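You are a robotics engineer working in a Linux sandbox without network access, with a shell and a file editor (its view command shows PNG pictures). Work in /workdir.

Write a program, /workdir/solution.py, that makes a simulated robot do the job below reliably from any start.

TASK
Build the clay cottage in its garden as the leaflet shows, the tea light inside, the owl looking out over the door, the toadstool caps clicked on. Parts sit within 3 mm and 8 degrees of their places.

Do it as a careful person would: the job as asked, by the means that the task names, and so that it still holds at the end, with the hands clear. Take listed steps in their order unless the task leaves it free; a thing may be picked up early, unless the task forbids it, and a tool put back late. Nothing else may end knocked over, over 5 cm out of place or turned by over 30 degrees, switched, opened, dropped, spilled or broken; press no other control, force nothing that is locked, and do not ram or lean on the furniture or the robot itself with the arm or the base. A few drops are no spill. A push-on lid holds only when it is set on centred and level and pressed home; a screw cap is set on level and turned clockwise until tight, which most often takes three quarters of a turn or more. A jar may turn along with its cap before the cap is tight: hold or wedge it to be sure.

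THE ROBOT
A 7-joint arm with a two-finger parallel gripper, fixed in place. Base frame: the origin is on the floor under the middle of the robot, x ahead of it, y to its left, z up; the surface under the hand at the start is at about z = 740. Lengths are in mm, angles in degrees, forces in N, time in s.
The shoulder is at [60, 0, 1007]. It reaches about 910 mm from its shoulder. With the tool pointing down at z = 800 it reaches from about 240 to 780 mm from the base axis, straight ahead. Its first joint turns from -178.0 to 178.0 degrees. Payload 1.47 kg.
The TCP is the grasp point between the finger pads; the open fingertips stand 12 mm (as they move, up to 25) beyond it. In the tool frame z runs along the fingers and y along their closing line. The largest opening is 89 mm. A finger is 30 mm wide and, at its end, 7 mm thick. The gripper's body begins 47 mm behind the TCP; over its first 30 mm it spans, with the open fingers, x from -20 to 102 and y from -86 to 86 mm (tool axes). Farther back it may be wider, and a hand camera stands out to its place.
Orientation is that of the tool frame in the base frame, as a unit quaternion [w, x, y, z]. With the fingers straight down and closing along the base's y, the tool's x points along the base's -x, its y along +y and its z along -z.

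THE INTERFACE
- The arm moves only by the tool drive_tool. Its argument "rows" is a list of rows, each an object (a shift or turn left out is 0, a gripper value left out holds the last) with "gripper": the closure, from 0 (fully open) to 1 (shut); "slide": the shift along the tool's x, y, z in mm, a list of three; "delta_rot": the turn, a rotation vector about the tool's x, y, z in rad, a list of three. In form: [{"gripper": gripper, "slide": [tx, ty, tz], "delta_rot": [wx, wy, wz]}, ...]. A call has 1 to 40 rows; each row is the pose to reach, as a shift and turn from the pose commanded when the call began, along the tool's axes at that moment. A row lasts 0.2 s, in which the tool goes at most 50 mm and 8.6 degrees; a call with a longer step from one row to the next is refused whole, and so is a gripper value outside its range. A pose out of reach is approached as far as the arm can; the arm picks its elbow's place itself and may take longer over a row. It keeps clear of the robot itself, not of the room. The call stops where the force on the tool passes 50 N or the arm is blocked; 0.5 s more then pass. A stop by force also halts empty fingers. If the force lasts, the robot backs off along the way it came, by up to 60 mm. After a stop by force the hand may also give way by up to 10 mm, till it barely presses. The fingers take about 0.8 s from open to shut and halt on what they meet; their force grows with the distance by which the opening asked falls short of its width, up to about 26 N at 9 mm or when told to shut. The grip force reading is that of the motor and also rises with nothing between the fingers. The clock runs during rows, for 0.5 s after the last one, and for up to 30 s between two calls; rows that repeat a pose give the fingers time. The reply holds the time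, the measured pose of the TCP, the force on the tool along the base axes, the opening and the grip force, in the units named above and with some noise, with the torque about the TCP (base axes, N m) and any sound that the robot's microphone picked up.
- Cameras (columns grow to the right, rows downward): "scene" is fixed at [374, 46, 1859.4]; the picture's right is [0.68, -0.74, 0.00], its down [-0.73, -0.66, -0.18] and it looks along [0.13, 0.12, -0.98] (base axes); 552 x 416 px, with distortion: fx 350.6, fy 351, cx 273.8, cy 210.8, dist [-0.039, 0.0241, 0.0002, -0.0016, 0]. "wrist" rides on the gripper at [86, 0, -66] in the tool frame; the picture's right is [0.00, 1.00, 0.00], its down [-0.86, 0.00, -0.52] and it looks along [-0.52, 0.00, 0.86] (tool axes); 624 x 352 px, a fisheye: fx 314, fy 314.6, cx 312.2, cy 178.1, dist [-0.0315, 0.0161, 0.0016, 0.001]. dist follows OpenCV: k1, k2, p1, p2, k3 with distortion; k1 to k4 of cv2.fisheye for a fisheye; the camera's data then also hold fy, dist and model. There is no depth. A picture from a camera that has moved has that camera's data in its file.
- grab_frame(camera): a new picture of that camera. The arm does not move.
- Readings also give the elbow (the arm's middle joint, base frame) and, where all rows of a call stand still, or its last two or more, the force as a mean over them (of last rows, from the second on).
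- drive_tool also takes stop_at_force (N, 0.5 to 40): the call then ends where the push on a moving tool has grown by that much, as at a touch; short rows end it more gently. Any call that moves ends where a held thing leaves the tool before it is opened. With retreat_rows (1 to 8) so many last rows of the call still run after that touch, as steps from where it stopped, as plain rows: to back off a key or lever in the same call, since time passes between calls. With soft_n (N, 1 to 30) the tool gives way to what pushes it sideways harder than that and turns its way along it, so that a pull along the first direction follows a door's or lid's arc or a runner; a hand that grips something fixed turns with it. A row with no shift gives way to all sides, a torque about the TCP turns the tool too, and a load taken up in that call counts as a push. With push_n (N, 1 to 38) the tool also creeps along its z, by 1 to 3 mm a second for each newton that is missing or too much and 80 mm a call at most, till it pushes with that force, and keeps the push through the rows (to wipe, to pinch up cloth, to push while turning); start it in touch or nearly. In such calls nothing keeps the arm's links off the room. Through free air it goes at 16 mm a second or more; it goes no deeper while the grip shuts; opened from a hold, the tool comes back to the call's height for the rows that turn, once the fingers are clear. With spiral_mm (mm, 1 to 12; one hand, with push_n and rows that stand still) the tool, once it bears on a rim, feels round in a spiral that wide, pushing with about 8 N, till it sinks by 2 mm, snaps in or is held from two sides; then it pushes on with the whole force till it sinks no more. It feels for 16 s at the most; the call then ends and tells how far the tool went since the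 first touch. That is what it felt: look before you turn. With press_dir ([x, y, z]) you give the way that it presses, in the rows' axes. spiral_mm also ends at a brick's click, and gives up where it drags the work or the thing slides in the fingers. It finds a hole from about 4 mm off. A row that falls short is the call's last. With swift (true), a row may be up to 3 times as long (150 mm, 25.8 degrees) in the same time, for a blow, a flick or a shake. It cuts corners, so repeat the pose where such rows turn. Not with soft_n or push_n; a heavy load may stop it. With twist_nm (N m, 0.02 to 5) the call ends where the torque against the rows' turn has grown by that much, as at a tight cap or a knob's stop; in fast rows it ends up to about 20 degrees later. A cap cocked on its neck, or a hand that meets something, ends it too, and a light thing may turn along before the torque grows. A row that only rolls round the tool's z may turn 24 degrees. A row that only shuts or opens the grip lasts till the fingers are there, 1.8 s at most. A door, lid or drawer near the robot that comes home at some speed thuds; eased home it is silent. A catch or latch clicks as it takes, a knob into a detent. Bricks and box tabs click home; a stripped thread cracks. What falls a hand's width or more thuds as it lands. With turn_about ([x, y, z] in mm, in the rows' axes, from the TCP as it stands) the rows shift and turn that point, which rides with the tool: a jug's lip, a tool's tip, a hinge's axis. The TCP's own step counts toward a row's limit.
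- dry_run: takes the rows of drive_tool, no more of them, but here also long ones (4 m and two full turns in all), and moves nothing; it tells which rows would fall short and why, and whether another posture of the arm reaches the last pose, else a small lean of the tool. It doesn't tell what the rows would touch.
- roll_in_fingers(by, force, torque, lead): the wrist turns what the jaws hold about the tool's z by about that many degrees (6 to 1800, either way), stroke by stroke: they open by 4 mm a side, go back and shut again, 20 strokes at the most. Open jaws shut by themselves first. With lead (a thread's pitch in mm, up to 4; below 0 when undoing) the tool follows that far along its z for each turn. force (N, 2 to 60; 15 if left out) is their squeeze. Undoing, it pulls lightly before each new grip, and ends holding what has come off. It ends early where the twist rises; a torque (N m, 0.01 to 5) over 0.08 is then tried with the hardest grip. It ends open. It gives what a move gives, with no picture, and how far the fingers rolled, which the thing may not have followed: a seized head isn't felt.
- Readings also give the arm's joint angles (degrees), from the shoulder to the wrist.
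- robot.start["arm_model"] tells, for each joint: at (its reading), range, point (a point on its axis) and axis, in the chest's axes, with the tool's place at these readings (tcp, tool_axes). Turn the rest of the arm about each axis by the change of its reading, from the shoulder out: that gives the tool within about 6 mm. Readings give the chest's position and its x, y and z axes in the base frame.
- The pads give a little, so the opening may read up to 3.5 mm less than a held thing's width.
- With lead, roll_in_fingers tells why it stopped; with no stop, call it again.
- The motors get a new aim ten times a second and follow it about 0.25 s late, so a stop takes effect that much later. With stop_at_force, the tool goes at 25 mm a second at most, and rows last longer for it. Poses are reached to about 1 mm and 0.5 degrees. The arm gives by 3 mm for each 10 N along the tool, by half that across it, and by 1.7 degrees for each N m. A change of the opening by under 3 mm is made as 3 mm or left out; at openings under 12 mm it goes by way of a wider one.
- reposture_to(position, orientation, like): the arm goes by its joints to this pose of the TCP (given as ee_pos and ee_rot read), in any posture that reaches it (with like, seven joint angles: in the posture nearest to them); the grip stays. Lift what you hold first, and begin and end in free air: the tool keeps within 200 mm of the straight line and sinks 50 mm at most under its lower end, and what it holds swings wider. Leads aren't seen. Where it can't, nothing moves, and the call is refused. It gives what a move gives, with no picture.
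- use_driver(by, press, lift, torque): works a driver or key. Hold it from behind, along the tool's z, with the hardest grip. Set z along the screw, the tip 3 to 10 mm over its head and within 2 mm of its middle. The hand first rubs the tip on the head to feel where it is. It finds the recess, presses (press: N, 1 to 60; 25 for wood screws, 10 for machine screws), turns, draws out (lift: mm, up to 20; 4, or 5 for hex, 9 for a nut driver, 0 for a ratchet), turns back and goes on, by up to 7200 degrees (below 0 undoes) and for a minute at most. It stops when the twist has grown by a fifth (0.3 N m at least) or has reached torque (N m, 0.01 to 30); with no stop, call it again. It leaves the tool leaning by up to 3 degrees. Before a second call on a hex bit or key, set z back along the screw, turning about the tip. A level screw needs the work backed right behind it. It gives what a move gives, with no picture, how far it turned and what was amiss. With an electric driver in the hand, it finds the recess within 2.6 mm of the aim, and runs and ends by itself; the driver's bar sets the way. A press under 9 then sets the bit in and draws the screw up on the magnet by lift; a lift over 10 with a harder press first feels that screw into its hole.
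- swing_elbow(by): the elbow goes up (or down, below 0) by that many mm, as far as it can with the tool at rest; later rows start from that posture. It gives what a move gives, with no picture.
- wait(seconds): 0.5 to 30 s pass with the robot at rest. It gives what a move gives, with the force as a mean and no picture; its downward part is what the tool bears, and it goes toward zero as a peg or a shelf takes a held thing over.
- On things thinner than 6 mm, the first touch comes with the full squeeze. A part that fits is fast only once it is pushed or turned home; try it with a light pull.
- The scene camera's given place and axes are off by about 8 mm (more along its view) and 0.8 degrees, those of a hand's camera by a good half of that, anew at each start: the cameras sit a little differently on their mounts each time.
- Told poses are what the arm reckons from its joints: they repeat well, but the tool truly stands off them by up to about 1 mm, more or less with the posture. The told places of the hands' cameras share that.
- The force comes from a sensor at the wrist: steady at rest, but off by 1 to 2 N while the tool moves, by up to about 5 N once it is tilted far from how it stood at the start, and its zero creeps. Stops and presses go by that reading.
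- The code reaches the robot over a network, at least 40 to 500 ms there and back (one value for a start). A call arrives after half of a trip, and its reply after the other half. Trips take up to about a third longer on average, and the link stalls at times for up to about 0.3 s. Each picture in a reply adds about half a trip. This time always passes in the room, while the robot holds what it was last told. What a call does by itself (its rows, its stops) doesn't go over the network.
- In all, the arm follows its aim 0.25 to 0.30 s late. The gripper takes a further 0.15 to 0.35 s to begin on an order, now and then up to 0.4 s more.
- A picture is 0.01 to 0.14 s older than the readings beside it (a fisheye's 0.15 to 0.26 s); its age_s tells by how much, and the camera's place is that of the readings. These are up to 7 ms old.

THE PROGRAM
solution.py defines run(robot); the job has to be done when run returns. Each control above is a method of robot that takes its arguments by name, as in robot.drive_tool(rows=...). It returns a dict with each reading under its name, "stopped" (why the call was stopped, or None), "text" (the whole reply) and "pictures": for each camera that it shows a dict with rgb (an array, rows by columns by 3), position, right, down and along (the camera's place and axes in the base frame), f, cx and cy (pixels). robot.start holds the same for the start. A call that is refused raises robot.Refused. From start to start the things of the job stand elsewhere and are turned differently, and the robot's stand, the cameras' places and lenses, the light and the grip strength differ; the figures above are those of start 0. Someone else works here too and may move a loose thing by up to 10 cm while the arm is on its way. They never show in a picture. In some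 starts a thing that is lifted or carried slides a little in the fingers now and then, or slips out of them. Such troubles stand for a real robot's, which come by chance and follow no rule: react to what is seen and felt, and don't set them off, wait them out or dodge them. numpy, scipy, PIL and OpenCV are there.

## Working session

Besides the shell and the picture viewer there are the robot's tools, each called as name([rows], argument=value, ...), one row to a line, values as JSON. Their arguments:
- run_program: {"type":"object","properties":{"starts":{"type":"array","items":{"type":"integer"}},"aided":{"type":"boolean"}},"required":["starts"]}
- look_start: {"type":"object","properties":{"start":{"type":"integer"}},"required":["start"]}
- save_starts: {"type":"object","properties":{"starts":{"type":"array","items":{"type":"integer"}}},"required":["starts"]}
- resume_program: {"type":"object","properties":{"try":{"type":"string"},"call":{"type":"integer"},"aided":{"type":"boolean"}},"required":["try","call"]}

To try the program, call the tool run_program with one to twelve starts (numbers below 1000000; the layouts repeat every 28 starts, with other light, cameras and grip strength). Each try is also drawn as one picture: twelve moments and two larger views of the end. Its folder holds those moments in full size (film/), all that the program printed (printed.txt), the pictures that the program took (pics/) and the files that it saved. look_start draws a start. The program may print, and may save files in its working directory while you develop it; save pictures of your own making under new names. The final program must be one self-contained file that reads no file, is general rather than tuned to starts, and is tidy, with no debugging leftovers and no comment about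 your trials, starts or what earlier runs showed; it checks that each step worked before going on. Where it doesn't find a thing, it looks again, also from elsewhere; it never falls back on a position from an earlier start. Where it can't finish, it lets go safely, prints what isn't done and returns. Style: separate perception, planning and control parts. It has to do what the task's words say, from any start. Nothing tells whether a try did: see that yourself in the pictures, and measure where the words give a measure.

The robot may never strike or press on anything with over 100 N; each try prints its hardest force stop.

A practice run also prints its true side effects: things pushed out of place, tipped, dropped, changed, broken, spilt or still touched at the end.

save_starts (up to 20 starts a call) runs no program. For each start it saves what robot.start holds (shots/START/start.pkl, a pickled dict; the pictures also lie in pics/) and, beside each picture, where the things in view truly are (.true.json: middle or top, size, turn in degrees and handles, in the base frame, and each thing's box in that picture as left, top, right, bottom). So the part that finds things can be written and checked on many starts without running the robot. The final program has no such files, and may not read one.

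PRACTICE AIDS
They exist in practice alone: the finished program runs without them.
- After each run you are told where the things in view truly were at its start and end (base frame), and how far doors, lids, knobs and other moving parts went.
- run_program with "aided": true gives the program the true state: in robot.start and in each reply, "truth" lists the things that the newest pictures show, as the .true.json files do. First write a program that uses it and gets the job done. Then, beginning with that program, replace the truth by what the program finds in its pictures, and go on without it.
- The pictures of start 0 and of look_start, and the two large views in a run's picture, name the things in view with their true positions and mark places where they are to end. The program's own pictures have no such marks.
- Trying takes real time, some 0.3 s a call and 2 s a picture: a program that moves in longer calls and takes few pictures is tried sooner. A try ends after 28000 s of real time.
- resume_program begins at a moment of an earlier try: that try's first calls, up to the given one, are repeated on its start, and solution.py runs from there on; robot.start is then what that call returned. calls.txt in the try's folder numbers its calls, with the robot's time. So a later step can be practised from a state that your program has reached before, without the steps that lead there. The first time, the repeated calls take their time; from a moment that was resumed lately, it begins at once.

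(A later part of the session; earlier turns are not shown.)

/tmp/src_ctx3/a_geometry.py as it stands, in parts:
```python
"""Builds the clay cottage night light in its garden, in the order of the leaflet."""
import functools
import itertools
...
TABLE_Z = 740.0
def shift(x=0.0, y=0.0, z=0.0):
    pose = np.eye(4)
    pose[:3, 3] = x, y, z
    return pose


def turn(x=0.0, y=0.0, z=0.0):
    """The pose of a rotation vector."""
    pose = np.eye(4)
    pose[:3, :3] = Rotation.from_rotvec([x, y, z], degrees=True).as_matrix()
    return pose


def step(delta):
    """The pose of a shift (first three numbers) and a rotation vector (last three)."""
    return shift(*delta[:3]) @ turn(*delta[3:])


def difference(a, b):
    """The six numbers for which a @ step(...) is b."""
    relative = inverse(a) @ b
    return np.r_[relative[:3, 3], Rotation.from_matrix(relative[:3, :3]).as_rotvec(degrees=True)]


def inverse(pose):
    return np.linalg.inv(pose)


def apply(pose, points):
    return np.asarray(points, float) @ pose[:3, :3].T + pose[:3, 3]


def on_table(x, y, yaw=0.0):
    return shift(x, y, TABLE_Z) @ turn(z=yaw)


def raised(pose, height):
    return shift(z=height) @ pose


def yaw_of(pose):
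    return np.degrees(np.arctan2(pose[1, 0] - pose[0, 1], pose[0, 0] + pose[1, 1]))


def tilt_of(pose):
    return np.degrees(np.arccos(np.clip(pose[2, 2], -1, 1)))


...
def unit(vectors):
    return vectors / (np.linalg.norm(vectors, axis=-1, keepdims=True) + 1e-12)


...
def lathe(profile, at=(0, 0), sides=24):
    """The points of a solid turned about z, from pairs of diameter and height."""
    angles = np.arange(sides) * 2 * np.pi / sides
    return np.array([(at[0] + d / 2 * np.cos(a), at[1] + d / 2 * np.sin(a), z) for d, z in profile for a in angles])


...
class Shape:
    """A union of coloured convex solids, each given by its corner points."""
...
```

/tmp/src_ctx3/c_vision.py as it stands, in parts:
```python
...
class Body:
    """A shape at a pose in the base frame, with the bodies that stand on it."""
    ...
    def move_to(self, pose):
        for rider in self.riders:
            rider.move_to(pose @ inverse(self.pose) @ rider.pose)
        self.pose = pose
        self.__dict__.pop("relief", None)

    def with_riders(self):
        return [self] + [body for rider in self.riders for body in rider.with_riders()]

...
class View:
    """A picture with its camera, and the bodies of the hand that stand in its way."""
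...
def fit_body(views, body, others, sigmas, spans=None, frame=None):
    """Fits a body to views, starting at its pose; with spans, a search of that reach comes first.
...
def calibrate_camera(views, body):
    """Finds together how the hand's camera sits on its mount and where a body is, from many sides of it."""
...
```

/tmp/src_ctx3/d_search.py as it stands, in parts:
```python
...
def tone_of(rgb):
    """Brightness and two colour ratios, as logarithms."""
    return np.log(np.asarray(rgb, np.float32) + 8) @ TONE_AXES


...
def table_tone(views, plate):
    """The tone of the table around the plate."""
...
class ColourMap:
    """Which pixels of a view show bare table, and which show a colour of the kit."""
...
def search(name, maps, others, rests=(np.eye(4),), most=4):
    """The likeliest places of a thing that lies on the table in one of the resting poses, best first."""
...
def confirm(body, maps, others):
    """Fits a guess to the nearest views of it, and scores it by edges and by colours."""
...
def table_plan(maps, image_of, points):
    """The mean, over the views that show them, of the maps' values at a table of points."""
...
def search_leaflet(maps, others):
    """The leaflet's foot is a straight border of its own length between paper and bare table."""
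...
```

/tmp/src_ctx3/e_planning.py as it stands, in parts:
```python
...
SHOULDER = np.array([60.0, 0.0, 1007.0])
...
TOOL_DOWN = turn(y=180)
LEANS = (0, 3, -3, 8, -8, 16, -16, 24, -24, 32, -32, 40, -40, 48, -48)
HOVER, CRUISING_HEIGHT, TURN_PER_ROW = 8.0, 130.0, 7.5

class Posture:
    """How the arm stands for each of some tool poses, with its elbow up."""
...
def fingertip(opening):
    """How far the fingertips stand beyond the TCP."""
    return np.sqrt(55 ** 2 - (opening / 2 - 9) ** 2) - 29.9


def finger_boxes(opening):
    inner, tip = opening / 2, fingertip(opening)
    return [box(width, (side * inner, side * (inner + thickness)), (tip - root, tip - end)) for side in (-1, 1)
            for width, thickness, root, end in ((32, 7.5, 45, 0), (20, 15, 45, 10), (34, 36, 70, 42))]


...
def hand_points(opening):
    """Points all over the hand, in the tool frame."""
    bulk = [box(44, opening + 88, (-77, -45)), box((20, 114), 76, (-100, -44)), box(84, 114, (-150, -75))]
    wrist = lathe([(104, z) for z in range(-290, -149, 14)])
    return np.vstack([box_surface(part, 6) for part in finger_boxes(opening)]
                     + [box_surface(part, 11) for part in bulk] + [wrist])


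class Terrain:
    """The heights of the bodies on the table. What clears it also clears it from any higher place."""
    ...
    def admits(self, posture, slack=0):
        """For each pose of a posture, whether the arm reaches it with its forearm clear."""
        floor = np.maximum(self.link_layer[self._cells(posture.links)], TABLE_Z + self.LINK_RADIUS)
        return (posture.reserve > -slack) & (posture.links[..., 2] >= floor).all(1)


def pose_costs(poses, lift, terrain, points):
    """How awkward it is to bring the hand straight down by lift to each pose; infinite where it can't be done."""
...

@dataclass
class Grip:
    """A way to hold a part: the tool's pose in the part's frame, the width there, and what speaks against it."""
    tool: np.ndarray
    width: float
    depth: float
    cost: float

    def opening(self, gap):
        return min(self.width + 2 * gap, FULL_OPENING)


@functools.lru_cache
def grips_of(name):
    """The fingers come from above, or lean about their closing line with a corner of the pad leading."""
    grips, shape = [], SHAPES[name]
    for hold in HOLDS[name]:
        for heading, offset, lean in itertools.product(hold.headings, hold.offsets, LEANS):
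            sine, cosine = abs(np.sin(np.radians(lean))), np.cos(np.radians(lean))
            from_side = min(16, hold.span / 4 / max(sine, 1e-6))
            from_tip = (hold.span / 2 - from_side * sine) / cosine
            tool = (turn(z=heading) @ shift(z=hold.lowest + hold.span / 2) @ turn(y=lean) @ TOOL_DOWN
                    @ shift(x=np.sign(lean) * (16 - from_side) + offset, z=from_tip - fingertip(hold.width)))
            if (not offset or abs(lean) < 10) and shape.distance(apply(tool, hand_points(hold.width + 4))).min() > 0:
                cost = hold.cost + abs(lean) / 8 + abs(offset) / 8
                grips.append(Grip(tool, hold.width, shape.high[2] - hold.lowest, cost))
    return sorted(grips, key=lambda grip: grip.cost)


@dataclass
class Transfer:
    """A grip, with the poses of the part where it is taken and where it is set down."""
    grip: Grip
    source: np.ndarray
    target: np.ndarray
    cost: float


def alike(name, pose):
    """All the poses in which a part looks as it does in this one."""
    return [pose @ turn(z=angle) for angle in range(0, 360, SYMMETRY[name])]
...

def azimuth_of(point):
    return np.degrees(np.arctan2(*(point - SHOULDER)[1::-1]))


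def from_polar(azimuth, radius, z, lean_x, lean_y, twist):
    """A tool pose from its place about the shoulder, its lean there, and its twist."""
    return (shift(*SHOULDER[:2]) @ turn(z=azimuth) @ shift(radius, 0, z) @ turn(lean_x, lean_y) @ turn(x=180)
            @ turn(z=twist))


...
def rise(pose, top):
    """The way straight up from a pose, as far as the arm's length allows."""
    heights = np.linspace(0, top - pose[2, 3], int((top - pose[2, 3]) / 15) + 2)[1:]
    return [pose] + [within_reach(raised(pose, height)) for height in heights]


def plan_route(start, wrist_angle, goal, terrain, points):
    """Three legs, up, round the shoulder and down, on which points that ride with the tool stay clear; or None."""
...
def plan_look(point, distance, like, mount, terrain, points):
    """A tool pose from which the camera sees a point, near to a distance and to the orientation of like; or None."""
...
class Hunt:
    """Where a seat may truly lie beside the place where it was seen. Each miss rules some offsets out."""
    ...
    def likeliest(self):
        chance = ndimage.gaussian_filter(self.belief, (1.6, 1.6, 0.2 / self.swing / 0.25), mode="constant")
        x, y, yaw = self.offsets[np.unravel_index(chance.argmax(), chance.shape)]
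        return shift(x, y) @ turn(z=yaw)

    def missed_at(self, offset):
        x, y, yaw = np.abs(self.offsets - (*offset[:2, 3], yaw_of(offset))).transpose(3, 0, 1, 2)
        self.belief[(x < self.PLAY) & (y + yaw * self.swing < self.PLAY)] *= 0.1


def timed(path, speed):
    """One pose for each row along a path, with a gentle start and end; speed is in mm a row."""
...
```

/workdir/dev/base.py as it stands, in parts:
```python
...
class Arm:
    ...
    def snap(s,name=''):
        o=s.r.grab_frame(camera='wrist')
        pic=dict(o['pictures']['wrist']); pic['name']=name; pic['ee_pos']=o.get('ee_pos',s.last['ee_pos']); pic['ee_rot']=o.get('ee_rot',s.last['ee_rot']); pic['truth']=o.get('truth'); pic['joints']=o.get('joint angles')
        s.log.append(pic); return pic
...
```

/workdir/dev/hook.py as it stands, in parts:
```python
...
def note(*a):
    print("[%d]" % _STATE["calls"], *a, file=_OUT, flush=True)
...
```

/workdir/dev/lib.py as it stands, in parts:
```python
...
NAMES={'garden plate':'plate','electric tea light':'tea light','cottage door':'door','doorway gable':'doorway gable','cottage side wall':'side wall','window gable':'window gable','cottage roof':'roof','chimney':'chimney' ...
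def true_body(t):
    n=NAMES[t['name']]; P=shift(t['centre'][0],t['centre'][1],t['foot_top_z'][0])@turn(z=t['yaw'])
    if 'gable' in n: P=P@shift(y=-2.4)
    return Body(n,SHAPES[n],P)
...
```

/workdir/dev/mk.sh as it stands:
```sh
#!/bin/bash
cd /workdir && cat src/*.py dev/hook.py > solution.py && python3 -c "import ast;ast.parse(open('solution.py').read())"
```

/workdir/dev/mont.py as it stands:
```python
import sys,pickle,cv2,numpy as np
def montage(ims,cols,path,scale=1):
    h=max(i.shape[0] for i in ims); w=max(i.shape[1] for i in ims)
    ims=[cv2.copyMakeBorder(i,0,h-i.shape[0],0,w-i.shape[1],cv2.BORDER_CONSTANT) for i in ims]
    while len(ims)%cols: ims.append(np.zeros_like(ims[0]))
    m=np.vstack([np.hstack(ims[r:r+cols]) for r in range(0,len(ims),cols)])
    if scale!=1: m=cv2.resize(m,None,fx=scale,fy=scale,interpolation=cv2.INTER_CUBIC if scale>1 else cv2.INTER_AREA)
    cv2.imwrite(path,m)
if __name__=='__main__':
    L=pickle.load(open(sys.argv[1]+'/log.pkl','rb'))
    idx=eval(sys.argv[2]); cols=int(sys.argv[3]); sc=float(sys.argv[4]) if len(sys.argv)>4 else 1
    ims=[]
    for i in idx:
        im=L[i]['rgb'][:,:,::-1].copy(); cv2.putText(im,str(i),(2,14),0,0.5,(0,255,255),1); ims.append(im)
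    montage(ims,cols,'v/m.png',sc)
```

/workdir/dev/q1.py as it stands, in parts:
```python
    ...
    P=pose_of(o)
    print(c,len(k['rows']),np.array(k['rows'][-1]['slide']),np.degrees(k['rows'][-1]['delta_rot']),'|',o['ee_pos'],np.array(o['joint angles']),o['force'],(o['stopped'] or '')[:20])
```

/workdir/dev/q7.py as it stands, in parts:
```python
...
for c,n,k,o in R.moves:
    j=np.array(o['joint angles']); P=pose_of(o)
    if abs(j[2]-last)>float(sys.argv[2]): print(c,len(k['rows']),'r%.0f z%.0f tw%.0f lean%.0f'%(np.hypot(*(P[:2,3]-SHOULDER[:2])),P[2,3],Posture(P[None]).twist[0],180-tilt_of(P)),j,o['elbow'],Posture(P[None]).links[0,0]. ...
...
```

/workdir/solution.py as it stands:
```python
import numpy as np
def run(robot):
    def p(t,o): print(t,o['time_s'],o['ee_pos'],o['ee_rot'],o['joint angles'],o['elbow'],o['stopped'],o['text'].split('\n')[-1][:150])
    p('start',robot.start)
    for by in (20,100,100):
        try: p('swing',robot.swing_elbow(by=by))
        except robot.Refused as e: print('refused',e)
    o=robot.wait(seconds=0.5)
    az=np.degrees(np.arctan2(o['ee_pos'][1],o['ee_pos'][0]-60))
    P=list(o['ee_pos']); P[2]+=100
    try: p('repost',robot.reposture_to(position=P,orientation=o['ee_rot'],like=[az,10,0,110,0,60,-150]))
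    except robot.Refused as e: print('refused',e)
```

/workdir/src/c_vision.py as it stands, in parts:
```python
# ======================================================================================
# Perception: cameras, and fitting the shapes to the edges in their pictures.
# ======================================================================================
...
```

```bash
cd /workdir && python3 - <<'E'
p='src/e_planning.py'; s=open(p).read()
i=s.index("@dataclass\nclass Transfer"); j=s.index("def azimuth_of")
s=s[:i]+'''@dataclass
class Transfer:
    """A grip, the part's poses where it is taken and set down, and how far the pads tip it over as they close."""
    grip: Grip
    source: np.ndarray
    target: np.ndarray
    tip: float
    opening: float
    cost: float

    def tool_at(self, pose):
        return pose @ turn(x=self.tip) @ self.grip.tool


def alike(name, pose):
    """All the poses in which a part looks as it does in this one."""
    return [pose @ turn(z=angle) for angle in range(0, 360, SYMMETRY[name])]


def plan_transfer(part, targets, depth, terrain, tips=(0,)):
    """The least awkward way to bring a part down by depth into one of the target poses, or None."""
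    sources = alike(part.name, part.pose)
    targets = [pose for target in targets for pose in alike(part.name, target)]
    best = None
    for tip, grip in itertools.product(tips, grips_of(part.name)):
        cost = grip.cost + abs(tip)
        if best and cost >= best.cost:
            continue
        opening = grip.opening(TAKING_GAP + abs(np.sin(np.radians(tip))) * part.shape.high[2])
        taking = pose_costs([pose @ turn(x=tip) @ grip.tool for pose in sources], grip.depth, terrain, hand_points(opening))
        if np.isfinite(taking.min()):
            setting = pose_costs([pose @ grip.tool for pose in targets], depth + HOVER, terrain,
                                 hand_points(grip.opening(RELEASE_GAP)))
            cost += taking.min() + setting.min()
            if cost < (best.cost if best else np.inf):
                best = Transfer(grip, sources[taking.argmin()], targets[setting.argmin()], tip, opening, cost)
    return best


def plan_staging(part, places, target, depth, terrain, tips):
    """The first half of a transfer by way of a free place on the table, with the cost of both halves; or None."""
    for x, y, _ in places:
        poses = [on_table(x, y, yaw) for yaw in range(0, SYMMETRY[part.name], 30)]
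        first = plan_transfer(part, poses, 0, terrain, tips)
        second = first and plan_transfer(part.at(first.target), [target], depth, terrain)
        if second:
            first.cost += second.cost + STAGING_COST
            return first
    return None


def plan_press(part, terrain):
    """The tool's pose with its shut fingertips on top of a part, or None."""
    top = part.pose @ shift(z=part.shape.high[2])
    options = list(itertools.product(range(0, 360, 15), (0, 8, -8, 16, -16)))
    poses = [top @ turn(z=heading) @ turn(y=lean) @ TOOL_DOWN @ shift(z=-fingertip(0)) for heading, lean in options]
    costs = pose_costs(poses, HOVER, terrain, hand_points(0)) + [abs(lean) / 2 for _, lean in options]
    return poses[costs.argmin()] if np.isfinite(costs.min()) else None


'''+s[j:]
s=s.replace("HOVER, CRUISING_HEIGHT, TURN_PER_ROW = 8.0, 130.0, 7.5","HOVER, CRUISING_HEIGHT, TURN_PER_ROW, STAGING_COST = 8.0, 130.0, 7.5, 5.0")
open(p,'w').write(s)
E
cat > src/f_control.py <<'E'

# ======================================================================================
# Control: the arm, the camera, and moving about among the things.
# ======================================================================================


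class Trouble(Exception):
    """Something did not go as planned."""


class OutOfReach(Trouble):
    """The arm fell short of a pose."""


class Arm:
    """Moves the tool to poses in the base frame and keeps the latest readings.

    Rows count from the commanded pose, which is never told: it is reckoned here as aim.
    """

    LAG = np.array([0.8, 0.8, 0.8, 0.33, 0.33, 0.33])

    def __init__(self, robot):
        self.robot = robot
        self._read(robot.start)
        self.aim = self.pose

    def _read(self, reply):
        self.pose = shift(*reply["ee_pos"])
        self.pose[:3, :3] = Rotation.from_quat(np.roll(reply["ee_rot"], -1)).as_matrix()
        self.opening, self.joints, self.stopped = reply["opening"], reply["joint angles"], reply["stopped"]
        self.heard, self.fell_short = reply.get("heard", ""), "out of reach" in reply["text"]
        self.force = np.array(reply["force"], float)

    def _call(self, control, **arguments):
        try:
            self._read(control(**arguments))
        except self.robot.Refused as refusal:
            raise Trouble(f"a move was refused ({refusal})") from None

    def _reckon(self, poses):
        aim = poses[-1]
        if self.stopped:
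            aim = min(poses, key=lambda pose: np.linalg.norm(difference(pose, self.pose)))
            way = unit(poses[-1][:3, 3] - poses[len(poses) // 2 - 1][:3, 3])
            aim = shift(*way * (way @ (self.pose - aim)[:3, 3])) @ aim
        lag = difference(aim, self.pose)
        self.aim = aim @ step(lag - np.clip(lag * (0.9, 0.9, 0.9, 1, 1, 1), -self.LAG, self.LAG))

    def drive(self, poses, opening=None, **options):
        """Runs one row for each pose; tells whether nothing stopped them."""
        for first in range(0, len(poses), 40):
            rows, some = [], poses[first:first + 40]
            for pose in some:
                delta = difference(self.aim, pose)
                rows.append({"slide": delta[:3].tolist(), "delta_rot": np.radians(delta[3:]).tolist()})
                if opening is not None:
                    rows[-1]["gripper"] = float(np.clip(1 - opening / 89, 0, 1))
            self._call(self.robot.drive_tool, rows=rows, **options)
            self._reckon([self.aim] + some)
            if self.stopped:
                return False
            if self.fell_short and np.abs(difference(some[-1], self.pose)).max() > 3:
                raise OutOfReach("the arm fell short")
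        return True

    def follow(self, path, speed=40.0, opening=None):
        poses = timed([self.aim] + list(path), speed)
        if not self.drive(poses + poses[-1:] * 2, opening):
            raise Trouble(f"the arm was stopped ({self.stopped})")

    def lift(self, height, speed):
        self.follow(rise(self.aim, self.aim[2, 3] + height)[1:], speed)

    def sink(self, goal, point, speed, force):
        """Feels its way straight down until a point that rides with the tool is where it would be at goal.

        Tells whether it touched something on the way.
        """
        x, y, z = apply(goal, point) - self.pose[:3, :3] @ point - self.aim[:3, 3]
        heights = np.r_[0, np.linspace(0, z, int(abs(z) / speed) + 2), z]
        return not self.drive([shift(x, y, height) @ self.aim for height in heights], stop_at_force=force)

    def set_opening(self, opening):
        self.drive([self.aim] * 2, opening)

    def reposture(self, pose, joints):
        orientation = np.roll(Rotation.from_matrix(pose[:3, :3]).as_quat(), 1)
        self._call(self.robot.reposture_to, position=pose[:3, 3].tolist(), orientation=orientation.tolist(),
                   like=[float(angle) for angle in joints])
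        self._reckon([pose])


class Camera:
    """The camera on the hand, with what has been learnt about its mount and its colours."""

    def __init__(self, robot, arm):
        self.robot, self.arm = robot, arm
        self.mount = inverse(arm.pose) @ View(robot.start["pictures"]["wrist"]).told
        self.correction, self.table = np.eye(4), tone_of(TABLE_COLOUR)

    def view(self):
        view = View(self.robot.grab_frame(camera="wrist")["pictures"]["wrist"], self.correction)
        self.arm.pose = view.told @ inverse(self.mount)
        fingers = Shape(*[(part, HOLE) for part in finger_boxes(self.arm.opening)], spacing=50)
        view.hand = [Body("fingers", fingers, self.arm.pose)]
        return view

    def maps(self, views):
        return [ColourMap(view, self.table) for view in views]


class World:
    """What stands on the table, as far as it is known, and which seats have their parts."""

    def __init__(self):
        self.standing, self.seated = [], {}

    def bodies(self, *apart):
        return [body for thing in self.standing for body in thing.with_riders() if body not in apart]

    def named(self, name):
        return next((body for body in self.bodies() if body.name == name), None)

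    def loose(self, name):
        return [body for body in self.bodies(*self.seated.values()) if body.name == name]

    def missing(self, name):
        return sum(seat.name == name and seat not in self.seated for seat in SEATS) - len(self.loose(name))

    def support(self, part):
        """The body on which a part stands; None for the table."""
        return next((body for body in self.bodies() if part in body.riders), None)

    def add(self, part, support=None):
        (support.riders if support else self.standing).append(part)

    def remove(self, part):
        support = self.support(part)
        (support.riders if support else self.standing).remove(part)

    def terrain(self, *apart):
        return Terrain(self.bodies(*apart))


class Pilot:
    """Brings the hand, and the body that it holds in the tool frame, from place to place without a touch."""

    REST_RADIUS, REST_HEIGHT, MOST_WINDING = 400.0, 1110.0, 35.0

    def __init__(self, arm, camera, world):
        self.arm, self.camera, self.world = arm, camera, world
        self.held = None

    def _points(self, opening):
        points = hand_points(round(max(self.arm.opening, opening or 0)))
        return np.vstack([points, apply(self.held.pose, self.held.shape.points)]) if self.held else points

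    def _fly(self, goal, opening):
        legs = plan_route(self.arm.aim, self.arm.joints[6], goal, self.world.terrain(), self._points(opening))
        if legs is None:
            raise Trouble("there is no clear way")
        for leg, new_opening in zip(legs, (None, opening, opening)):
            if np.abs(difference(leg[0], leg[-1])).max() > 0.5 or len(leg) > 2:
                self.arm.follow(leg[1:], opening=new_opening)

    def travel(self, goal, opening=None):
        try:
            self._fly(goal, opening)
        except OutOfReach:
            self.rest()
            self._fly(goal, opening)

    def rest(self):
        """Goes up and back from the work, into a plain posture."""
        with contextlib.suppress(OutOfReach):
            self.arm.lift(max(self.REST_HEIGHT - self.arm.aim[2, 3], 1), 40.0)
        azimuth, twist = azimuth_of(self.arm.aim[:3, 3]), np.clip(self.arm.joints[6], -120, 120)
        self.arm.reposture(from_polar(azimuth, self.REST_RADIUS, self.REST_HEIGHT, 0, 0, twist),
                           [azimuth, 0, 0, 100, 0, 80, twist])

    def unwind(self):
        """The arm's spare joint winds up as it works, and would bring the others to their stops."""
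        if abs(self.arm.joints[2]) > self.MOST_WINDING:
            self.rest()

    def look_at(self, point, distance, like=None, opening=None):
        like = self.arm.aim if like is None else like
        pose = plan_look(point, distance, like, self.camera.mount, self.world.terrain(), self._points(opening))
        if pose is None:
            raise Trouble("there is no place to look from")
        self.travel(pose, opening)
        return self.camera.view()


# ======================================================================================
# Control: looking for things, and keeping the world up to date.
# ======================================================================================


class Scout:
    """Decides where to look, and enters what it sees in the world."""

    # Sweeps over the table: the azimuths, the radius, the height and the lean of the tool.
    SWEEPS = [(range(90, -61, -30), 520, 1130, -31), (range(-75, 106, 30), 600, 1110, -42),
              (range(105, -76, -30), 400, 1110, -18)]
    FOUND, SEEN = 0.5, 0.35

    def __init__(self, pilot):
        self.pilot, self.arm, self.camera, self.world = pilot, pilot.arm, pilot.camera, pilot.world
        self.sweeps = itertools.cycle(self.SWEEPS)
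        self.views = []

    def sweep(self):
        azimuths, radius, height, lean = next(self.sweeps)
        self.views = []
        for azimuth in azimuths:
            self.pilot.travel(from_polar(azimuth, radius, height, 0, lean, 0), FULL_OPENING)
            self.views.append(self.camera.view())

    def survey(self):
        """Finds the plate, learns the camera's true place from it, and then finds everything else."""
        for _ in self.SWEEPS:
            self.sweep()
            found = search("plate", self.camera.maps(self.views), [], most=2)
            note("plate", [round(float(s.score), 2) for s in found])
            if found and found[0].score > self.FOUND:
                break
        else:
            raise Trouble("the garden plate is not to be found")
        plate = found[0].body
        self.world.add(plate)
        self.camera.table = table_tone(self.views, plate)
        leaflet = search_leaflet(self.camera.maps(self.views), [plate])[0].body
        self.world.add(leaflet)
        self.calibrate(plate)
        found = search_leaflet(self.camera.maps(self.views), [plate])
        note("leaflet", [round(float(s.score), 2) for s in found], found[0].body.pose[:2, 3], yaw_of(found[0].body.pose))
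        leaflet.move_to(found[0].body.pose)
        self.find_missing()

    def calibrate(self, plate):
        views = []
        for twist, lean in ((-130, 0), (-65, -25), (0, 0), (65, -25), (130, 0)):
            like = from_polar(azimuth_of(plate.middle), 0, 0, 0, 0, twist) @ turn(y=-lean)
            views.append(self.pilot.look_at(plate.pose[:3, 3], 270, like))
        self.camera.correction, pose = calibrate_camera(views + self.views, plate)
        plate.move_to(pose)
        note("calibration", difference(np.eye(4), self.camera.correction), pose[:3, 3], yaw_of(pose))

    def find_missing(self):
        maps = self.camera.maps(self.views)
        if not self.world.named("rack"):
            found = search("rack", maps, self.world.bodies())
            note("rack", [round(float(s.score), 2) for s in found])
            if found and found[0].score > self.FOUND:
                rack = found[0].body
                rack.riders = [Body(name, SHAPES[name], rack.pose @ shift(0, slot * RACK_PITCH, RACK_FLOOR))
                               for name, slot in RACKED]
                self.world.add(rack)
        for name in dict.fromkeys(LOOSE + [name for name, _ in RACKED]):
            count = self.world.missing(name)
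            if count > 0:
                found = search(name, maps, self.world.bodies())
                note(name, [round(float(s.score), 2) for s in found], found[0].body.pose[:2, 3] if found else "")
                for sighting in found[:count]:
                    if sighting.score > self.FOUND:
                        self.world.add(sighting.body)

    def take_stock(self):
        """Looks over the whole table again: forgets what is gone from its place, and finds it anew."""
        self.sweep()
        maps = self.camera.maps(self.views)
        for body in list(self.world.standing):
            if body.name == "leaflet":
                continue
            sighting = confirm(body, maps, self.world.bodies(body))
            note("stock", body.name, round(float(sighting.score), 2))
            if sighting.score < self.FOUND and body.name in ("plate", "rack"):
                sighting = max([sighting] + search(body.name, maps, self.world.bodies(*body.with_riders())),
                               key=lambda sighting: sighting.score)
            if sighting.score > self.FOUND:
                body.move_to(sighting.body.pose)
            elif body.name not in ("plate", "rack"):
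                self.world.remove(body)
        self.find_missing()

    def free_places(self, part):
        """Places near the plate where the table is bare and leaves room for a part and the fingers."""
        plate = self.world.named("plate")
        azimuth = azimuth_of(plate.middle)
        places = np.array([from_polar(azimuth + side, radius, TABLE_Z, 0, 0, 0)[:3, 3]
                           for side in range(-75, 76, 5) for radius in (380, 440, 500, 560)])
        disc = lathe([(share * (part.shape.radius + 35), 0) for share in (0.4, 0.8, 1.2, 1.6, 2)])
        bare = table_plan(self.camera.maps(self.views), lambda m: m.bare, places[:, None] + disc).mean(1)
        room = self.world.terrain(part).room([shift(*place) for place in places], disc + (0, 0, 1))
        places = places[(bare > 0.8) & (room >= 12)]
        return places[np.argsort(np.linalg.norm(places - part.middle, axis=1))][:6]

    def fit(self, body, view, sigmas, spans=None, frame=None):
        fit = fit_body([view], body, self.world.bodies(body), sigmas, spans, frame)
        frame = body.pose if frame is None else frame
        note("  fit", body.name, difference(frame, fit.pose @ inverse(body.pose) @ frame), round(fit.score, 2), fit.count)
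        return fit

    def follow_up(self, body, view, reach):
        """Corrects a body's place within reach of where it is thought to be; tells whether the view shows it."""
        turning = 0 if SYMMETRY[body.name] == ROUND else min(8.0, 80 * reach / body.shape.radius)
        fit = self.fit(body, view, (reach, reach, 0.1, 0.02, 0.02, turning), (reach, reach, 0, 0, 0, turning))
        if fit.score > self.SEEN:
            body.move_to(fit.pose)
        return fit.score > self.SEEN

    def close_ups(self, part, like, opening):
        """Views of a part from nearby, from one side after the other."""
        for turned in (0, 50, -50):
            yield self.pilot.look_at(part.middle, 130 + part.shape.radius, turn(z=turned) @ like, max(opening, 50))

    def pinpoint(self, part, like, opening):
        """Finds exactly where a part stands, or forgets it if it is gone."""
        rack = self.world.named("rack")
        for view in self.close_ups(part, like, opening):
            if self.world.support(part) is not rack or not rack:
                if self.follow_up(part, view, 6):
                    return
            elif self.follow_up(rack, view, 5):
                fit = self.fit(part, view, (0.5, 0.2, 0.02, 0.02, 0.02, 0.05))
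                if fit.score > self.SEEN:
                    part.move_to(fit.pose)
                    return
        if not self.world.support(part):
            self.world.remove(part)
        raise Trouble(f"the {part.name} is not where it was")

    def still_there(self, part):
        return self.fit(part, self.camera.view(), (0.5, 0.5, 0.3, 0.05, 0.05, 0.3)).score > self.SEEN

    def shows_seated(self, part):
        """Whether any of a few close views shows a part in its seat."""
        for view in self.close_ups(part, self.arm.aim, self.arm.opening):
            self.follow_up(self.world.named("plate"), view, 2)
            turning = SYMMETRY[part.name] != ROUND
            self.fit(part, view, (3, 3, 3, 3, 3, 3 * turning), (3, 3, 0, 0, 0, 0))
            fit = self.fit(part, view, (0.3, 0.3, 0.02, 0.02, 0.02, 0.2 * turning))
            if fit.score > self.SEEN:
                part.move_to(fit.pose)
                return True
        return False


# ======================================================================================
# Control: the work itself.
# ======================================================================================


@dataclass
class Load:
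    """A part in the hand: its grip, where it came from, and how it first looked and felt between the pads."""
    part: Body
    grip: Grip
    support: Body
    origin: np.ndarray
    felt: np.ndarray
    seen: np.ndarray
    opening: float


class Builder:
    """Puts the kit together, part by part."""

    ATTEMPTS, PROBES, RACK_DEPTH = 6, 30, 8.0
    IN_HAND, SLIDE = (4, 0.5, 4, 0.2, 6, 0.1), (8, 0, 8, 0, 12, 0)

    def __init__(self, robot):
        self.arm, self.world = Arm(robot), World()
        self.camera = Camera(robot, self.arm)
        self.pilot = Pilot(self.arm, self.camera, self.world)
        self.scout = Scout(self.pilot)
        self.load, self.done = None, []

    def build(self):
        self.scout.survey()
        for seat in SEATS:
            self.fill(seat)
            self.done.append(seat)

    def fill(self, seat):
        for attempt in range(self.ATTEMPTS):
            try:
                if attempt:
                    self.put_back()
                    self.pilot.rest()
                    self.scout.take_stock()
                while seat not in self.world.seated:
                    self.fetch(seat)
                self.inspect(seat)
                if seat.clicks:
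                    self.click(self.world.seated[seat])
                return
            except Trouble as trouble:
                print(f"{seat.name}: {trouble}")
                note("TROUBLE", trouble)
        raise Trouble(f"the {seat.name} could not be put in its place")

    def fetch(self, seat):
        """Brings a part to its seat or, if no grip suits both ends of that way, to a handier place on the table."""
        host = self.world.named(seat.host)
        target = host.pose @ seat.pose
        plans = []
        for part in self.world.loose(seat.name):
            terrain = self.world.terrain(part)
            tips = (0, 3, -3, 6, -6) if self.world.support(part) else (0,)
            direct = plan_transfer(part, [target], seat.depth, terrain, tips)
            plans.append((direct, part, host))
            if not direct or direct.cost > 2 * STAGING_COST:
                plans.append((plan_staging(part, self.scout.free_places(part), target, seat.depth, terrain, tips), part, None))
        if not any(transfer for transfer, _, _ in plans):
            raise Trouble("there is no way to grip it" if plans else "it is not to be seen")
        transfer, part, support = min((plan for plan in plans if plan[0]), key=lambda plan: plan[0].cost)
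        note("==", part.name, round(transfer.cost, 1), "w", transfer.grip.width, "lean", round(180 - tilt_of(transfer.grip.tool)),
             "tip", transfer.tip, "STAGING" * (support is None), [p[0] and round(p[0].cost, 1) for p in plans], self.arm.joints)
        self.pilot.unwind()
        self.take(part, transfer)
        self.put(transfer.target, support, seat.depth if support else 0)
        if support:
            self.world.seated[seat] = part
        self.withdraw(transfer.grip)

    def take(self, part, transfer):
        grip, support = transfer.grip, self.world.support(part)
        part.move_to(transfer.source)
        for _ in range(2):
            self.scout.pinpoint(part, transfer.tool_at(part.pose), transfer.opening)
            tool = transfer.tool_at(part.pose)
            self.pilot.travel(raised(tool, grip.depth + 5), transfer.opening)
            if self.scout.still_there(part):
                break
        if self.arm.sink(tool, np.zeros(3), 3.0, 4):
            raise Trouble("the fingers met something on their way down")
        self.arm.set_opening(0)
        note("gripped", self.arm.opening, grip.width, self.arm.force, difference(tool, self.arm.pose))
        if abs(self.arm.opening - grip.width) > 3.5:
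            self.arm.set_opening(transfer.opening)
            raise Trouble("it is not between the fingers")
        self.world.remove(part)
        view = self.camera.view()
        felt = step(difference(self.arm.pose, tool) * (1, 0, 1, 0, 1, 0)) @ inverse(grip.tool)
        self.pilot.held = part.at(felt)
        self.load = Load(part, grip, support, part.pose, felt, self.hold_seen_in(view), self.arm.opening)
        self.arm.lift(12, 4.0)

    def hold_seen_in(self, view):
        """The pose in the tool frame at which a view shows the held part."""
        tool, held = self.arm.pose, self.pilot.held
        self.scout.fit(held.at(tool @ held.pose), view, (1, 0.5, 0.3, 0.1, 0.3, 0.05), None, tool)
        self.scout.fit(held.at(tool @ held.pose), view, self.IN_HAND, None, tool)
        return inverse(tool) @ self.scout.fit(held.at(tool @ held.pose), view, self.IN_HAND, self.SLIDE, tool).pose

    def check_hold(self):
        if abs(self.arm.opening - self.load.opening) > 3:
            raise Trouble("it has slipped")

    def aim_at(self, support):
        """Looks how the part lies in the hand by now, and where its seat is."""
        self.check_hold()
        view = self.camera.view()
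        slide = self.hold_seen_in(view) @ inverse(self.load.seen)
        note("slide", difference(np.eye(4), slide))
        if np.abs(difference(np.eye(4), slide)).max() > 2:
            self.pilot.held.move_to(slide @ self.load.felt)
        view.hand.append(self.pilot.held.at(self.arm.pose @ self.pilot.held.pose))
        if support:
            base = self.world.named("rack" if support.name == "rack" else "plate")
            if not self.scout.follow_up(base, view, 3):
                raise Trouble(f"the {base.name} is not where it was")
            if support is not base:
                self.scout.follow_up(support, view, 1)

    def put(self, target, support, depth):
        """Sets the held part down at a pose on a support, into guides of some depth, and opens the fingers."""
        relative = inverse(support.pose) @ target if support else target
        self.pilot.travel(raised(target, depth + HOVER + 5) @ inverse(self.pilot.held.pose))
        self.aim_at(support)
        target = support.pose @ relative if support else target
        self.lower(target, depth)
        self.arm.set_opening(self.load.grip.opening(RELEASE_GAP))
        self.unload(target, support)

    def unload(self, pose, support):
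        self.load.part.move_to(pose)
        self.world.add(self.load.part, support)
        self.load = self.pilot.held = None

    def lower(self, target, depth):
        """Feels for the way in: wherever the part lands on a rim, it is lifted and tried a little aside."""
        held = self.pilot.held
        hunt, height = Hunt(held.shape), depth + 2.0
        for probe in range(self.PROBES):
            offset = hunt.likeliest()
            goal = target @ offset @ inverse(held.pose)
            self.arm.follow([raised(goal, height + 2)], 3.0)
            self.arm.sink(raised(goal, -6), held.pose[:3, 3], 1.0, min(3 + probe / 3, 7))
            self.check_hold()
            reached = inverse(target) @ self.arm.pose @ held.pose
            note("lower", difference(np.eye(4), offset)[[0, 1, 5]], difference(np.eye(4), reached), self.arm.force, (self.arm.stopped or "")[:17], self.arm.heard)
            if reached[2, 3] < 3.0 or not depth:
                return
            if reached[2, 3] < height - 6:
                hunt = Hunt(held.shape)
            height = reached[2, 3]
            hunt.missed_at(reached)
        raise Trouble("it does not go in")

    def withdraw(self, grip):
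        self.arm.lift(grip.depth + 5, 8.0)

    def put_back(self):
        """Returns what is in the hand to where it came from; a part that has fallen is first looked for there."""
        load = self.load
        if load:
            self.arm.set_opening(0)
            if self.arm.opening > 2.5:
                load.opening = self.arm.opening
                self.put(load.origin, load.support, self.RACK_DEPTH if load.support else 0)
                self.withdraw(load.grip)
            else:
                self.unload(load.origin, load.support)

    def inspect(self, seat):
        part = self.world.seated[seat]
        if not self.scout.shows_seated(part):
            note("NOT SEEN SEATED")

    def click(self, part):
        """Presses a cap home with the shut fingertips, harder each time, until it is heard to snap."""
        tool = plan_press(part, self.world.terrain(part))
        if tool is None:
            raise Trouble("there is no room to press it")
        self.pilot.travel(raised(tool, HOVER + 4), 0)
        for force in (14, 26, 38):
            self.arm.sink(raised(tool, -18), np.zeros(3), 1.0, force)
            note("press", force, self.arm.heard, self.arm.force, difference(tool, self.arm.pose), self.arm.stopped)
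            heard = self.arm.heard
            self.arm.follow([raised(tool, 4)], 3.0)
            if heard:
                return
        raise Trouble("it does not click")

    def stand_clear(self):
        """Lets go of whatever is still held, as low as it will go, and takes the hand away."""
        with contextlib.suppress(Trouble):
            self.put_back()
        with contextlib.suppress(Trouble):
            if self.load:
                self.arm.sink(raised(self.arm.aim, TABLE_Z - self.arm.aim[2, 3]), np.zeros(3), 3.0, 4)
                self.arm.set_opening(self.load.grip.opening(RELEASE_GAP))
            self.pilot.rest()


def run(robot):
    builder = Builder(robot)
    try:
        builder.build()
    except Trouble as trouble:
        print(f"Stopped: {trouble}. Not done: {', '.join(seat.name for seat in SEATS if seat not in builder.done)}.")
    else:
        print("The cottage and its garden are built.")
    finally:
        builder.stand_clear()
E
sed -i 's/^import functools/import contextlib\nimport functools/' src/a_geometry.py && dev/mk.sh && cat > dev/t_plan.py <<'E'
exec(open('/workdir/dev/lib.py').read())
def layout(s):
    T={}
    for f in glob.glob(f'/workdir/shots/{s}/**/*.true.json',recursive=True):
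        d=json.load(open(f)); d=d if isinstance(d,list) else d.get('things',d)
        for t in d: T[(t['name'],tuple(t['centre']))]=t
    B=[true_body(t) for t in T.values() if t['name'] in NAMES]
    return B
if __name__=='__main__':
  for s in eval(sys.argv[1]):
    B=layout(s); out=[]; t=time.time()
    host={'plate':[b for b in B if b.name=='plate'][0]}; done=[]
    az=azimuth_of(host['plate'].middle)
    for seat in SEATS:
        tgt=host[seat.host].pose@seat.pose
        parts=[b for b in B if b.name==seat.name and b not in done]
        if not parts:
            p=from_polar(-75,450,740,0,0,0)[:3,3]; parts=[Body('cap',SHAPES['cap'],on_table(*p[:2]))]; B+=parts
        res=[]
        for part in parts:
            T=Terrain([b for b in B if b is not part]); tr=plan_transfer(part,[tgt],seat.depth,T,(0,3,-3,6,-6) if part.pose[2,3]>743 else (0,))
            res.append((tr.cost if tr else 1e9,tr,part,T))
        c,tr,part,T=min(res,key=lambda r:r[0])
        r=np.linalg.norm(part.pose[:2,3]-SHOULDER[:2])
        if c>5.9:
            st=plan_staging(part,[from_polar(-80,450,740,0,0,0)[:3,3]],tgt,seat.depth,T,(0,))
            out.append((f'{seat.name}:NONE r{r:.0f}' if tr is None else f'{seat.name}:{tr.cost:.0f}(l{180-tilt_of(tr.grip.tool):.0f} w{tr.grip.width:.0f} t{tr.tip} r{r:.0f})')+(' st%.0f l%.0f'%(st.cost,180-tilt_of(st.grip.tool)) if st else ' NOSTAGE'))
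        B.remove(part); host[seat.name]=part.at(tgt); B.append(host[seat.name]); done.append(B[-1])
        if seat.clicks:
            pp=plan_press(B[-1],Terrain(B[:-1])); 
            if pp is None or 180-tilt_of(pp)>1: out.append('press %s'%(None if pp is None else round(180-tilt_of(pp))))
    print(s,'%.0fs'%(time.time()-t),'; '.join(out),flush=True)
E
(python3 dev/t_plan.py "range(0,14)" > /tmp/a.txt 2>&1 & python3 dev/t_plan.py "range(14,28)" > /tmp/b.txt 2>&1; wait); cat /tmp/a.txt /tmp/b.txt
```

```text
0 2s roof:11(l16 w79 t0 r758) st16 l16; cap:11(l0 w30 t0 r450) st16 l0
1 1s cap:11(l0 w30 t0 r450) st16 l0
2 1s cap:11(l0 w30 t0 r450) st16 l0
3 1s cap:14(l0 w30 t0 r450) st19 l0
4 1s cap:11(l0 w30 t0 r450) st16 l0; press 8; fence:NONE r834 st17 l48
5 1s cap:11(l0 w30 t0 r450) st16 l0; fence:18(l48 w6 t0 r859) st16 l48
6 1s chimney pot:8(l40 w16 t0 r827) st13 l40; cap:11(l0 w30 t0 r450) st16 l0
7 1s cap:14(l0 w30 t0 r450) st19 l0
8 1s cap:13(l0 w30 t0 r450) st18 l0; press 8; fence:7(l3 w57 t0 r465) st12 l0; fence:NONE r758 NOSTAGE
9 1s cap:11(l0 w30 t0 r450) st16 l0
10 1s cap:11(l0 w30 t0 r450) st16 l0
11 1s roof:6(l48 w16 t0 r822) st11 l48; cap:11(l0 w30 t0 r450) st16 l0
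12 1s window gable:8(l48 w9 t0 r791) st13 l48; cap:11(l0 w30 t0 r450) st16 l0
13 1s cap:11(l0 w30 t0 r450) st16 l0
14 3s cap:11(l0 w30 t0 r450) st16 l0
15 1s cap:11(l0 w30 t0 r450) st16 l0
16 1s cap:11(l0 w30 t0 r450) st16 l0
17 1s cap:11(l0 w30 t0 r450) st16 l0
18 1s cap:11(l0 w30 t0 r450) st16 l0
19 1s cap:11(l0 w30 t0 r450) st16 l0
20 1s cap:12(l3 w30 t0 r450) st17 l0
21 1s cap:11(l0 w30 t0 r450) st16 l0; fence:7(l24 w6 t0 r771) st11 l16
22 1s window gable:9(l0 w9 t6 r742) NOSTAGE; cap:11(l0 w30 t0 r450) st16 l0
23 1s cap:13(l0 w30 t0 r450) st18 l0
24 2s cap:11(l0 w30 t0 r450) st16 l0; fence:7(l32 w57 t0 r817) st16 l32
25 1s cap:11(l0 w30 t0 r450) st16 l0
26 1s cap:11(l0 w30 t0 r450) st16 l0
27 2s side wall:7(l16 w9 t0 r527) st12 l0; cap:11(l0 w30 t0 r450) st16 l0
```

```bash
cd /workdir && sed -i 's/\[from_polar(-80,450,740,0,0,0)\[:3,3\]\],tgt,seat.depth,T,(0,)/[from_polar(a,450,740,0,0,0)[:3,3] for a in (-80,110)],tgt,seat.depth,T,(0,)/' dev/t_plan.py && python3 dev/t_plan.py "[8,22]"; cat > /tmp/q.py <<'E'
exec(open('/workdir/dev/t_plan.py').read().split("if __name__")[0])
B=layout(8)
for b in B: print(b.name,b.pose[:2,3],round(yaw_of(b.pose)),round(azimuth_of(b.middle)),round(np.hypot(*(b.middle-SHOULDER)[:2])))
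E
python3 /tmp/q.py
```

```text
8 2s cap:13(l0 w30 t0 r450) st18 l0; press 8; fence:7(l3 w57 t0 r465) st12 l0; fence:NONE r758 NOSTAGE
22 1s window gable:9(l0 w9 t6 r742) NOSTAGE; cap:11(l0 w30 t0 r450) st16 l0
plate [491. 505.] 114 50 664
tea light [405. 349.] 11 45 491
door [137. 483.] -46 81 489
doorway gable [249.27 592.33] -46 72 624
side wall [175. 520.] -46 78 533
window gable [287.27 628.33] -46 70 670
side wall [212. 556.] -46 75 576
roof [621. 257.] -18 25 617
chimney [731.  66.] 38 6 674
chimney pot [661. 394.] -78 33 719
owl [369. 294.] -19 44 426
large tier [330. 716.] 179 69 765
medium tier [ 62. 645.] 49 90 645
small tier [314. 429.] -62 59 499
fence [746. 322.] -46 25 758
fence [478. 204.] -51 26 465
```

View /workdir/shots/8/pics/000_scene.png

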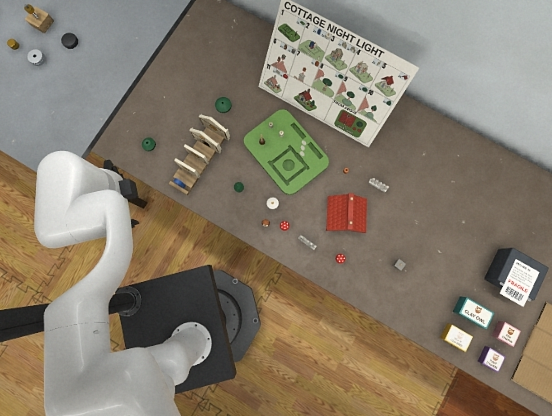

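```bash
cd /workdir && cat > /tmp/q.py <<'E'
exec(open('/workdir/dev/t_plan.py').read().split("if __name__")[0])
B=layout(8); plate=[b for b in B if b.name=='plate'][0]; host={'plate':plate}; W=[plate]
for seat in SEATS[:-1]:
    host[seat.name]=Body(seat.name,SHAPES[seat.name],host[seat.host].pose@seat.pose); W.append(host[seat.name])
tgt=plate.pose@SEATS[-1].pose
for nm,WW in (('all',W),('nocaps',[b for b in W if b.name!='cap']),('nofence',W[:-1])):
  T=Terrain(WW); print(nm)
  for g in grips_of('fence'):
    poses=np.array([p@g.tool for p in alike('fence',tgt)])
    P=Posture(poses); A=Posture(raised(poses,18)); room=T.room(poses,hand_points(g.opening(RELEASE_GAP)))
    if nm=='all' and A.reserve.max()>-12 or (room*(A.reserve>0)).max()>0: print('  w',g.width,'lean',round(180-tilt_of(g.tool)),'off',g.tool[:2,3].round(),'reserve',P.reserve,A.reserve,'room',room,T.admits(P),P.twist)
E
python3 /tmp/q.py
```

```text
all
  w 5.8 lean 8 off [2. 0.] reserve [-41.96 -10.46] [-43.01 -11.32] room [0 0] [False False] [117.06 -67.55]
  w 5.8 lean 8 off [-2.  0.] reserve [-10.46 -41.96] [-11.32 -43.01] room [0 0] [False False] [112.45 -62.94]
  w 5.8 lean 16 off [6. 0.] reserve [-60.14   2.71] [-61.15   2.08] room [1 0] [False  True] [118.59 -70.62]
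  w 5.8 lean 16 off [-6.  0.] reserve [  2.71 -60.14] [  2.08 -61.15] room [0 1] [ True False] [109.38 -61.41]
  w 57.2 lean 8 off [0. 2.] reserve [  7.32 -59.2 ] [  6.74 -60.22] room [0 0] [ True False] [  26.37 -155.83]
  w 57.2 lean 8 off [-0. -2.] reserve [-59.2    7.32] [-60.22   6.74] room [6 0] [False  True] [  24.17 -153.63]
  w 57.2 lean 3 off [ 0. 10.] reserve [ -4.7  -45.87] [ -5.44 -46.76] room [0 0] [False False] [  25.76 -155.64]
  w 57.2 lean 3 off [ -0. -10.] reserve [-45.87  -4.7 ] [-46.76  -5.44] room [6 0] [False False] [  24.36 -154.24]
  w 5.8 lean 24 off [4. 0.] reserve [-76.57  12.26] [-77.42  11.98] room [1 0] [False  True] [119.31 -73.78]
  w 5.8 lean 24 off [-4.  0.] reserve [ 12.26 -76.57] [ 11.98 -77.42] room [0 1] [ True False] [106.22 -60.69]
  w 57.2 lean 16 off [0. 5.] reserve [ 38.02 -94.5 ] [ 37.85 -95.56] room [0 3] [ True False] [  28.37 -156.22]
  w 57.2 lean 16 off [-0. -5.] reserve [-94.5   38.02] [-95.56  37.85] room [6 0] [False  True] [  23.78 -151.63]
  w 57.2 lean 8 off [ 0. 11.] reserve [ 15.33 -67.3 ] [ 14.77 -68.27] room [0 0] [ True False] [  26.7 -156.1]
  w 57.2 lean 8 off [0. 7.] reserve [-51.12  -0.71] [-52.18  -1.31] room [6 0] [False False] [  24.45 -153.95]
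  w 57.2 lean 8 off [-0. -7.] reserve [ -0.71 -51.12] [ -1.31 -52.18] room [0 0] [False False] [  26.05 -155.55]
  w 57.2 lean 8 off [ -0. -11.] reserve [-67.3   15.33] [-68.27  14.77] room [6 0] [False  True] [  23.9 -153.3]
  w 5.8 lean 32 off [4. 0.] reserve [-94.57  20.47] [-95.12  20.65] room [6 0] [False  True] [119.69 -77.54]
  w 5.8 lean 32 off [-4.  0.] reserve [ 20.47 -94.57] [ 20.65 -95.12] room [0 6] [ True False] [102.46 -60.31]
  w 57.2 lean 24 off [0. 2.] reserve [  61.32 -125.23] [  61.73 -126.21] room [0 6] [ True False] [  30.98 -156.04]
  w 57.2 lean 24 off [-0. -2.] reserve [-125.23   61.32] [-126.21   61.73] room [6 0] [False  True] [  23.96 -149.02]
  w 5.8 lean 40 off [5. 0.] reserve [-113.17   26.57] [-113.31   27.3 ] room [3 0] [False  True] [119.66 -81.73]
  w 5.8 lean 40 off [-5.  0.] reserve [  26.57 -113.17] [  27.3  -113.31] room [0 3] [ True False] [ 98.27 -60.34]
  w 57.2 lean 32 off [0. 2.] reserve [  82.91 -157.5 ] [  84.04 -158.28] room [0 6] [False False] [  34.78 -155.51]
  w 57.2 lean 32 off [-0. -2.] reserve [-157.5    82.91] [-158.28   84.04] room [6 0] [False False] [  24.49 -145.22]
  w 5.8 lean 48 off [7. 0.] reserve [-131.68   30.17] [-131.33   31.54] room [1 0] [False  True] [119.16 -86.2 ]
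  w 5.8 lean 48 off [-7.  0.] reserve [  30.17 -131.68] [  31.54 -131.33] room [0 0] [ True False] [ 93.8  -60.84]
  w 57.2 lean 40 off [0. 3.] reserve [ 100.8  -189.52] [ 102.79 -189.99] room [0 6] [False False] [  40.2  -154.54]
  w 57.2 lean 40 off [-0. -3.] reserve [-189.52  100.8 ] [-189.99  102.79] room [6 0] [False False] [  25.46 -139.8 ]
  w 57.2 lean 48 off [0. 4.] reserve [ 113.98 -220.15] [ 116.88 -220.22] room [0 6] [False False] [  47.93 -153.04]
  w 57.2 lean 48 off [-0. -4.] reserve [-220.15  113.98] [-220.22  116.88] room [0 0] [False False] [  26.96 -132.07]
nocaps
nofence
```

```bash
cd /workdir && cat > dev/probe.py <<'E'

def _run(robot):
    B = Builder(robot); arm = B.arm
    B.scout.survey()
    plate = B.world.named("plate"); tip = apply(plate.pose, (*TRUNK, 80))
    az = azimuth_of(tip); out = []
    def probe(R, p, lo, hi):
        # p: point in the tool frame with zero along the probing direction
        base = R.copy(); base[:3, 3] = tip - R[:3, :3] @ p
        arm.follow([raised(shift(z=arm.aim[2, 3] - base[2, 3]) @ base, 0), raised(base, hi)], 20.0)
        t = arm.sink(raised(base, lo), np.zeros(3), 2.0, 2.5)
        q = apply(inverse(arm.pose), tip)
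        arm.follow([raised(base, hi)], 20.0)
        return t, q
    B.pilot.rest()
    for twist, opening, pts, hi in (
            (0, 64, [(0, y, z) for y in (0, 20, 35, 50) for z in (-40, -52, -65, -78, -90, -105, -120, -140, -160, -185)], 65),
            (90, 64, [(x, 0, z) for x in (0, -14) for z in (15, 5, -5, -15, -25, -35, -45, -55, -65, -78, -90, -105, -120, -140)], 95),
            (90, 37, [(0, 0, z) for z in (15, 5, -5, -12, -19, -26, -33, -40, -50, -60, -70, -80)], 95),
            (90, 13, [(0, 0, z) for z in (15, 5, -5, -12, -19, -26, -33, -40, -50, -60, -70, -80)], 95),
            (45, 13, [(0, 0, z) for z in (-50, -65, -78, -90, -105, -120, -140, -160)], 95)):
        R = from_polar(az, 560, 1020, 0, -90, twist)
        if twist == 0: B.pilot.travel(R, opening)
        else: arm.follow([raised(arm.aim, 1020 - arm.aim[2, 3]), R], 30.0, opening)
        note("axes", R[:3, :3].ravel(), arm.joints, arm.opening)
        for p in pts:
            t, q = probe(R, np.array(p, float), 12, hi)
            note("probe", twist, opening, p, t, q)
E
cat src/*.py dev/hook.py dev/probe.py > solution.py && python3 - <<'E'
exec(open('/workdir/dev/lib.py').read())
print(from_polar(0,560,1020,0,-90,0)); print(from_polar(0,560,1020,0,-90,90))
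E
```

```text
[[   0.   -0.    1.  620.]
 [   0.   -1.   -0.    0.]
 [   1.    0.   -0. 1020.]
 [   0.    0.    0.    1.]]
[[  -0.   -0.    1.  620.]
 [  -1.   -0.   -0.    0.]
 [   0.   -1.   -0. 1020.]
 [   0.    0.    0.    1.]]
```

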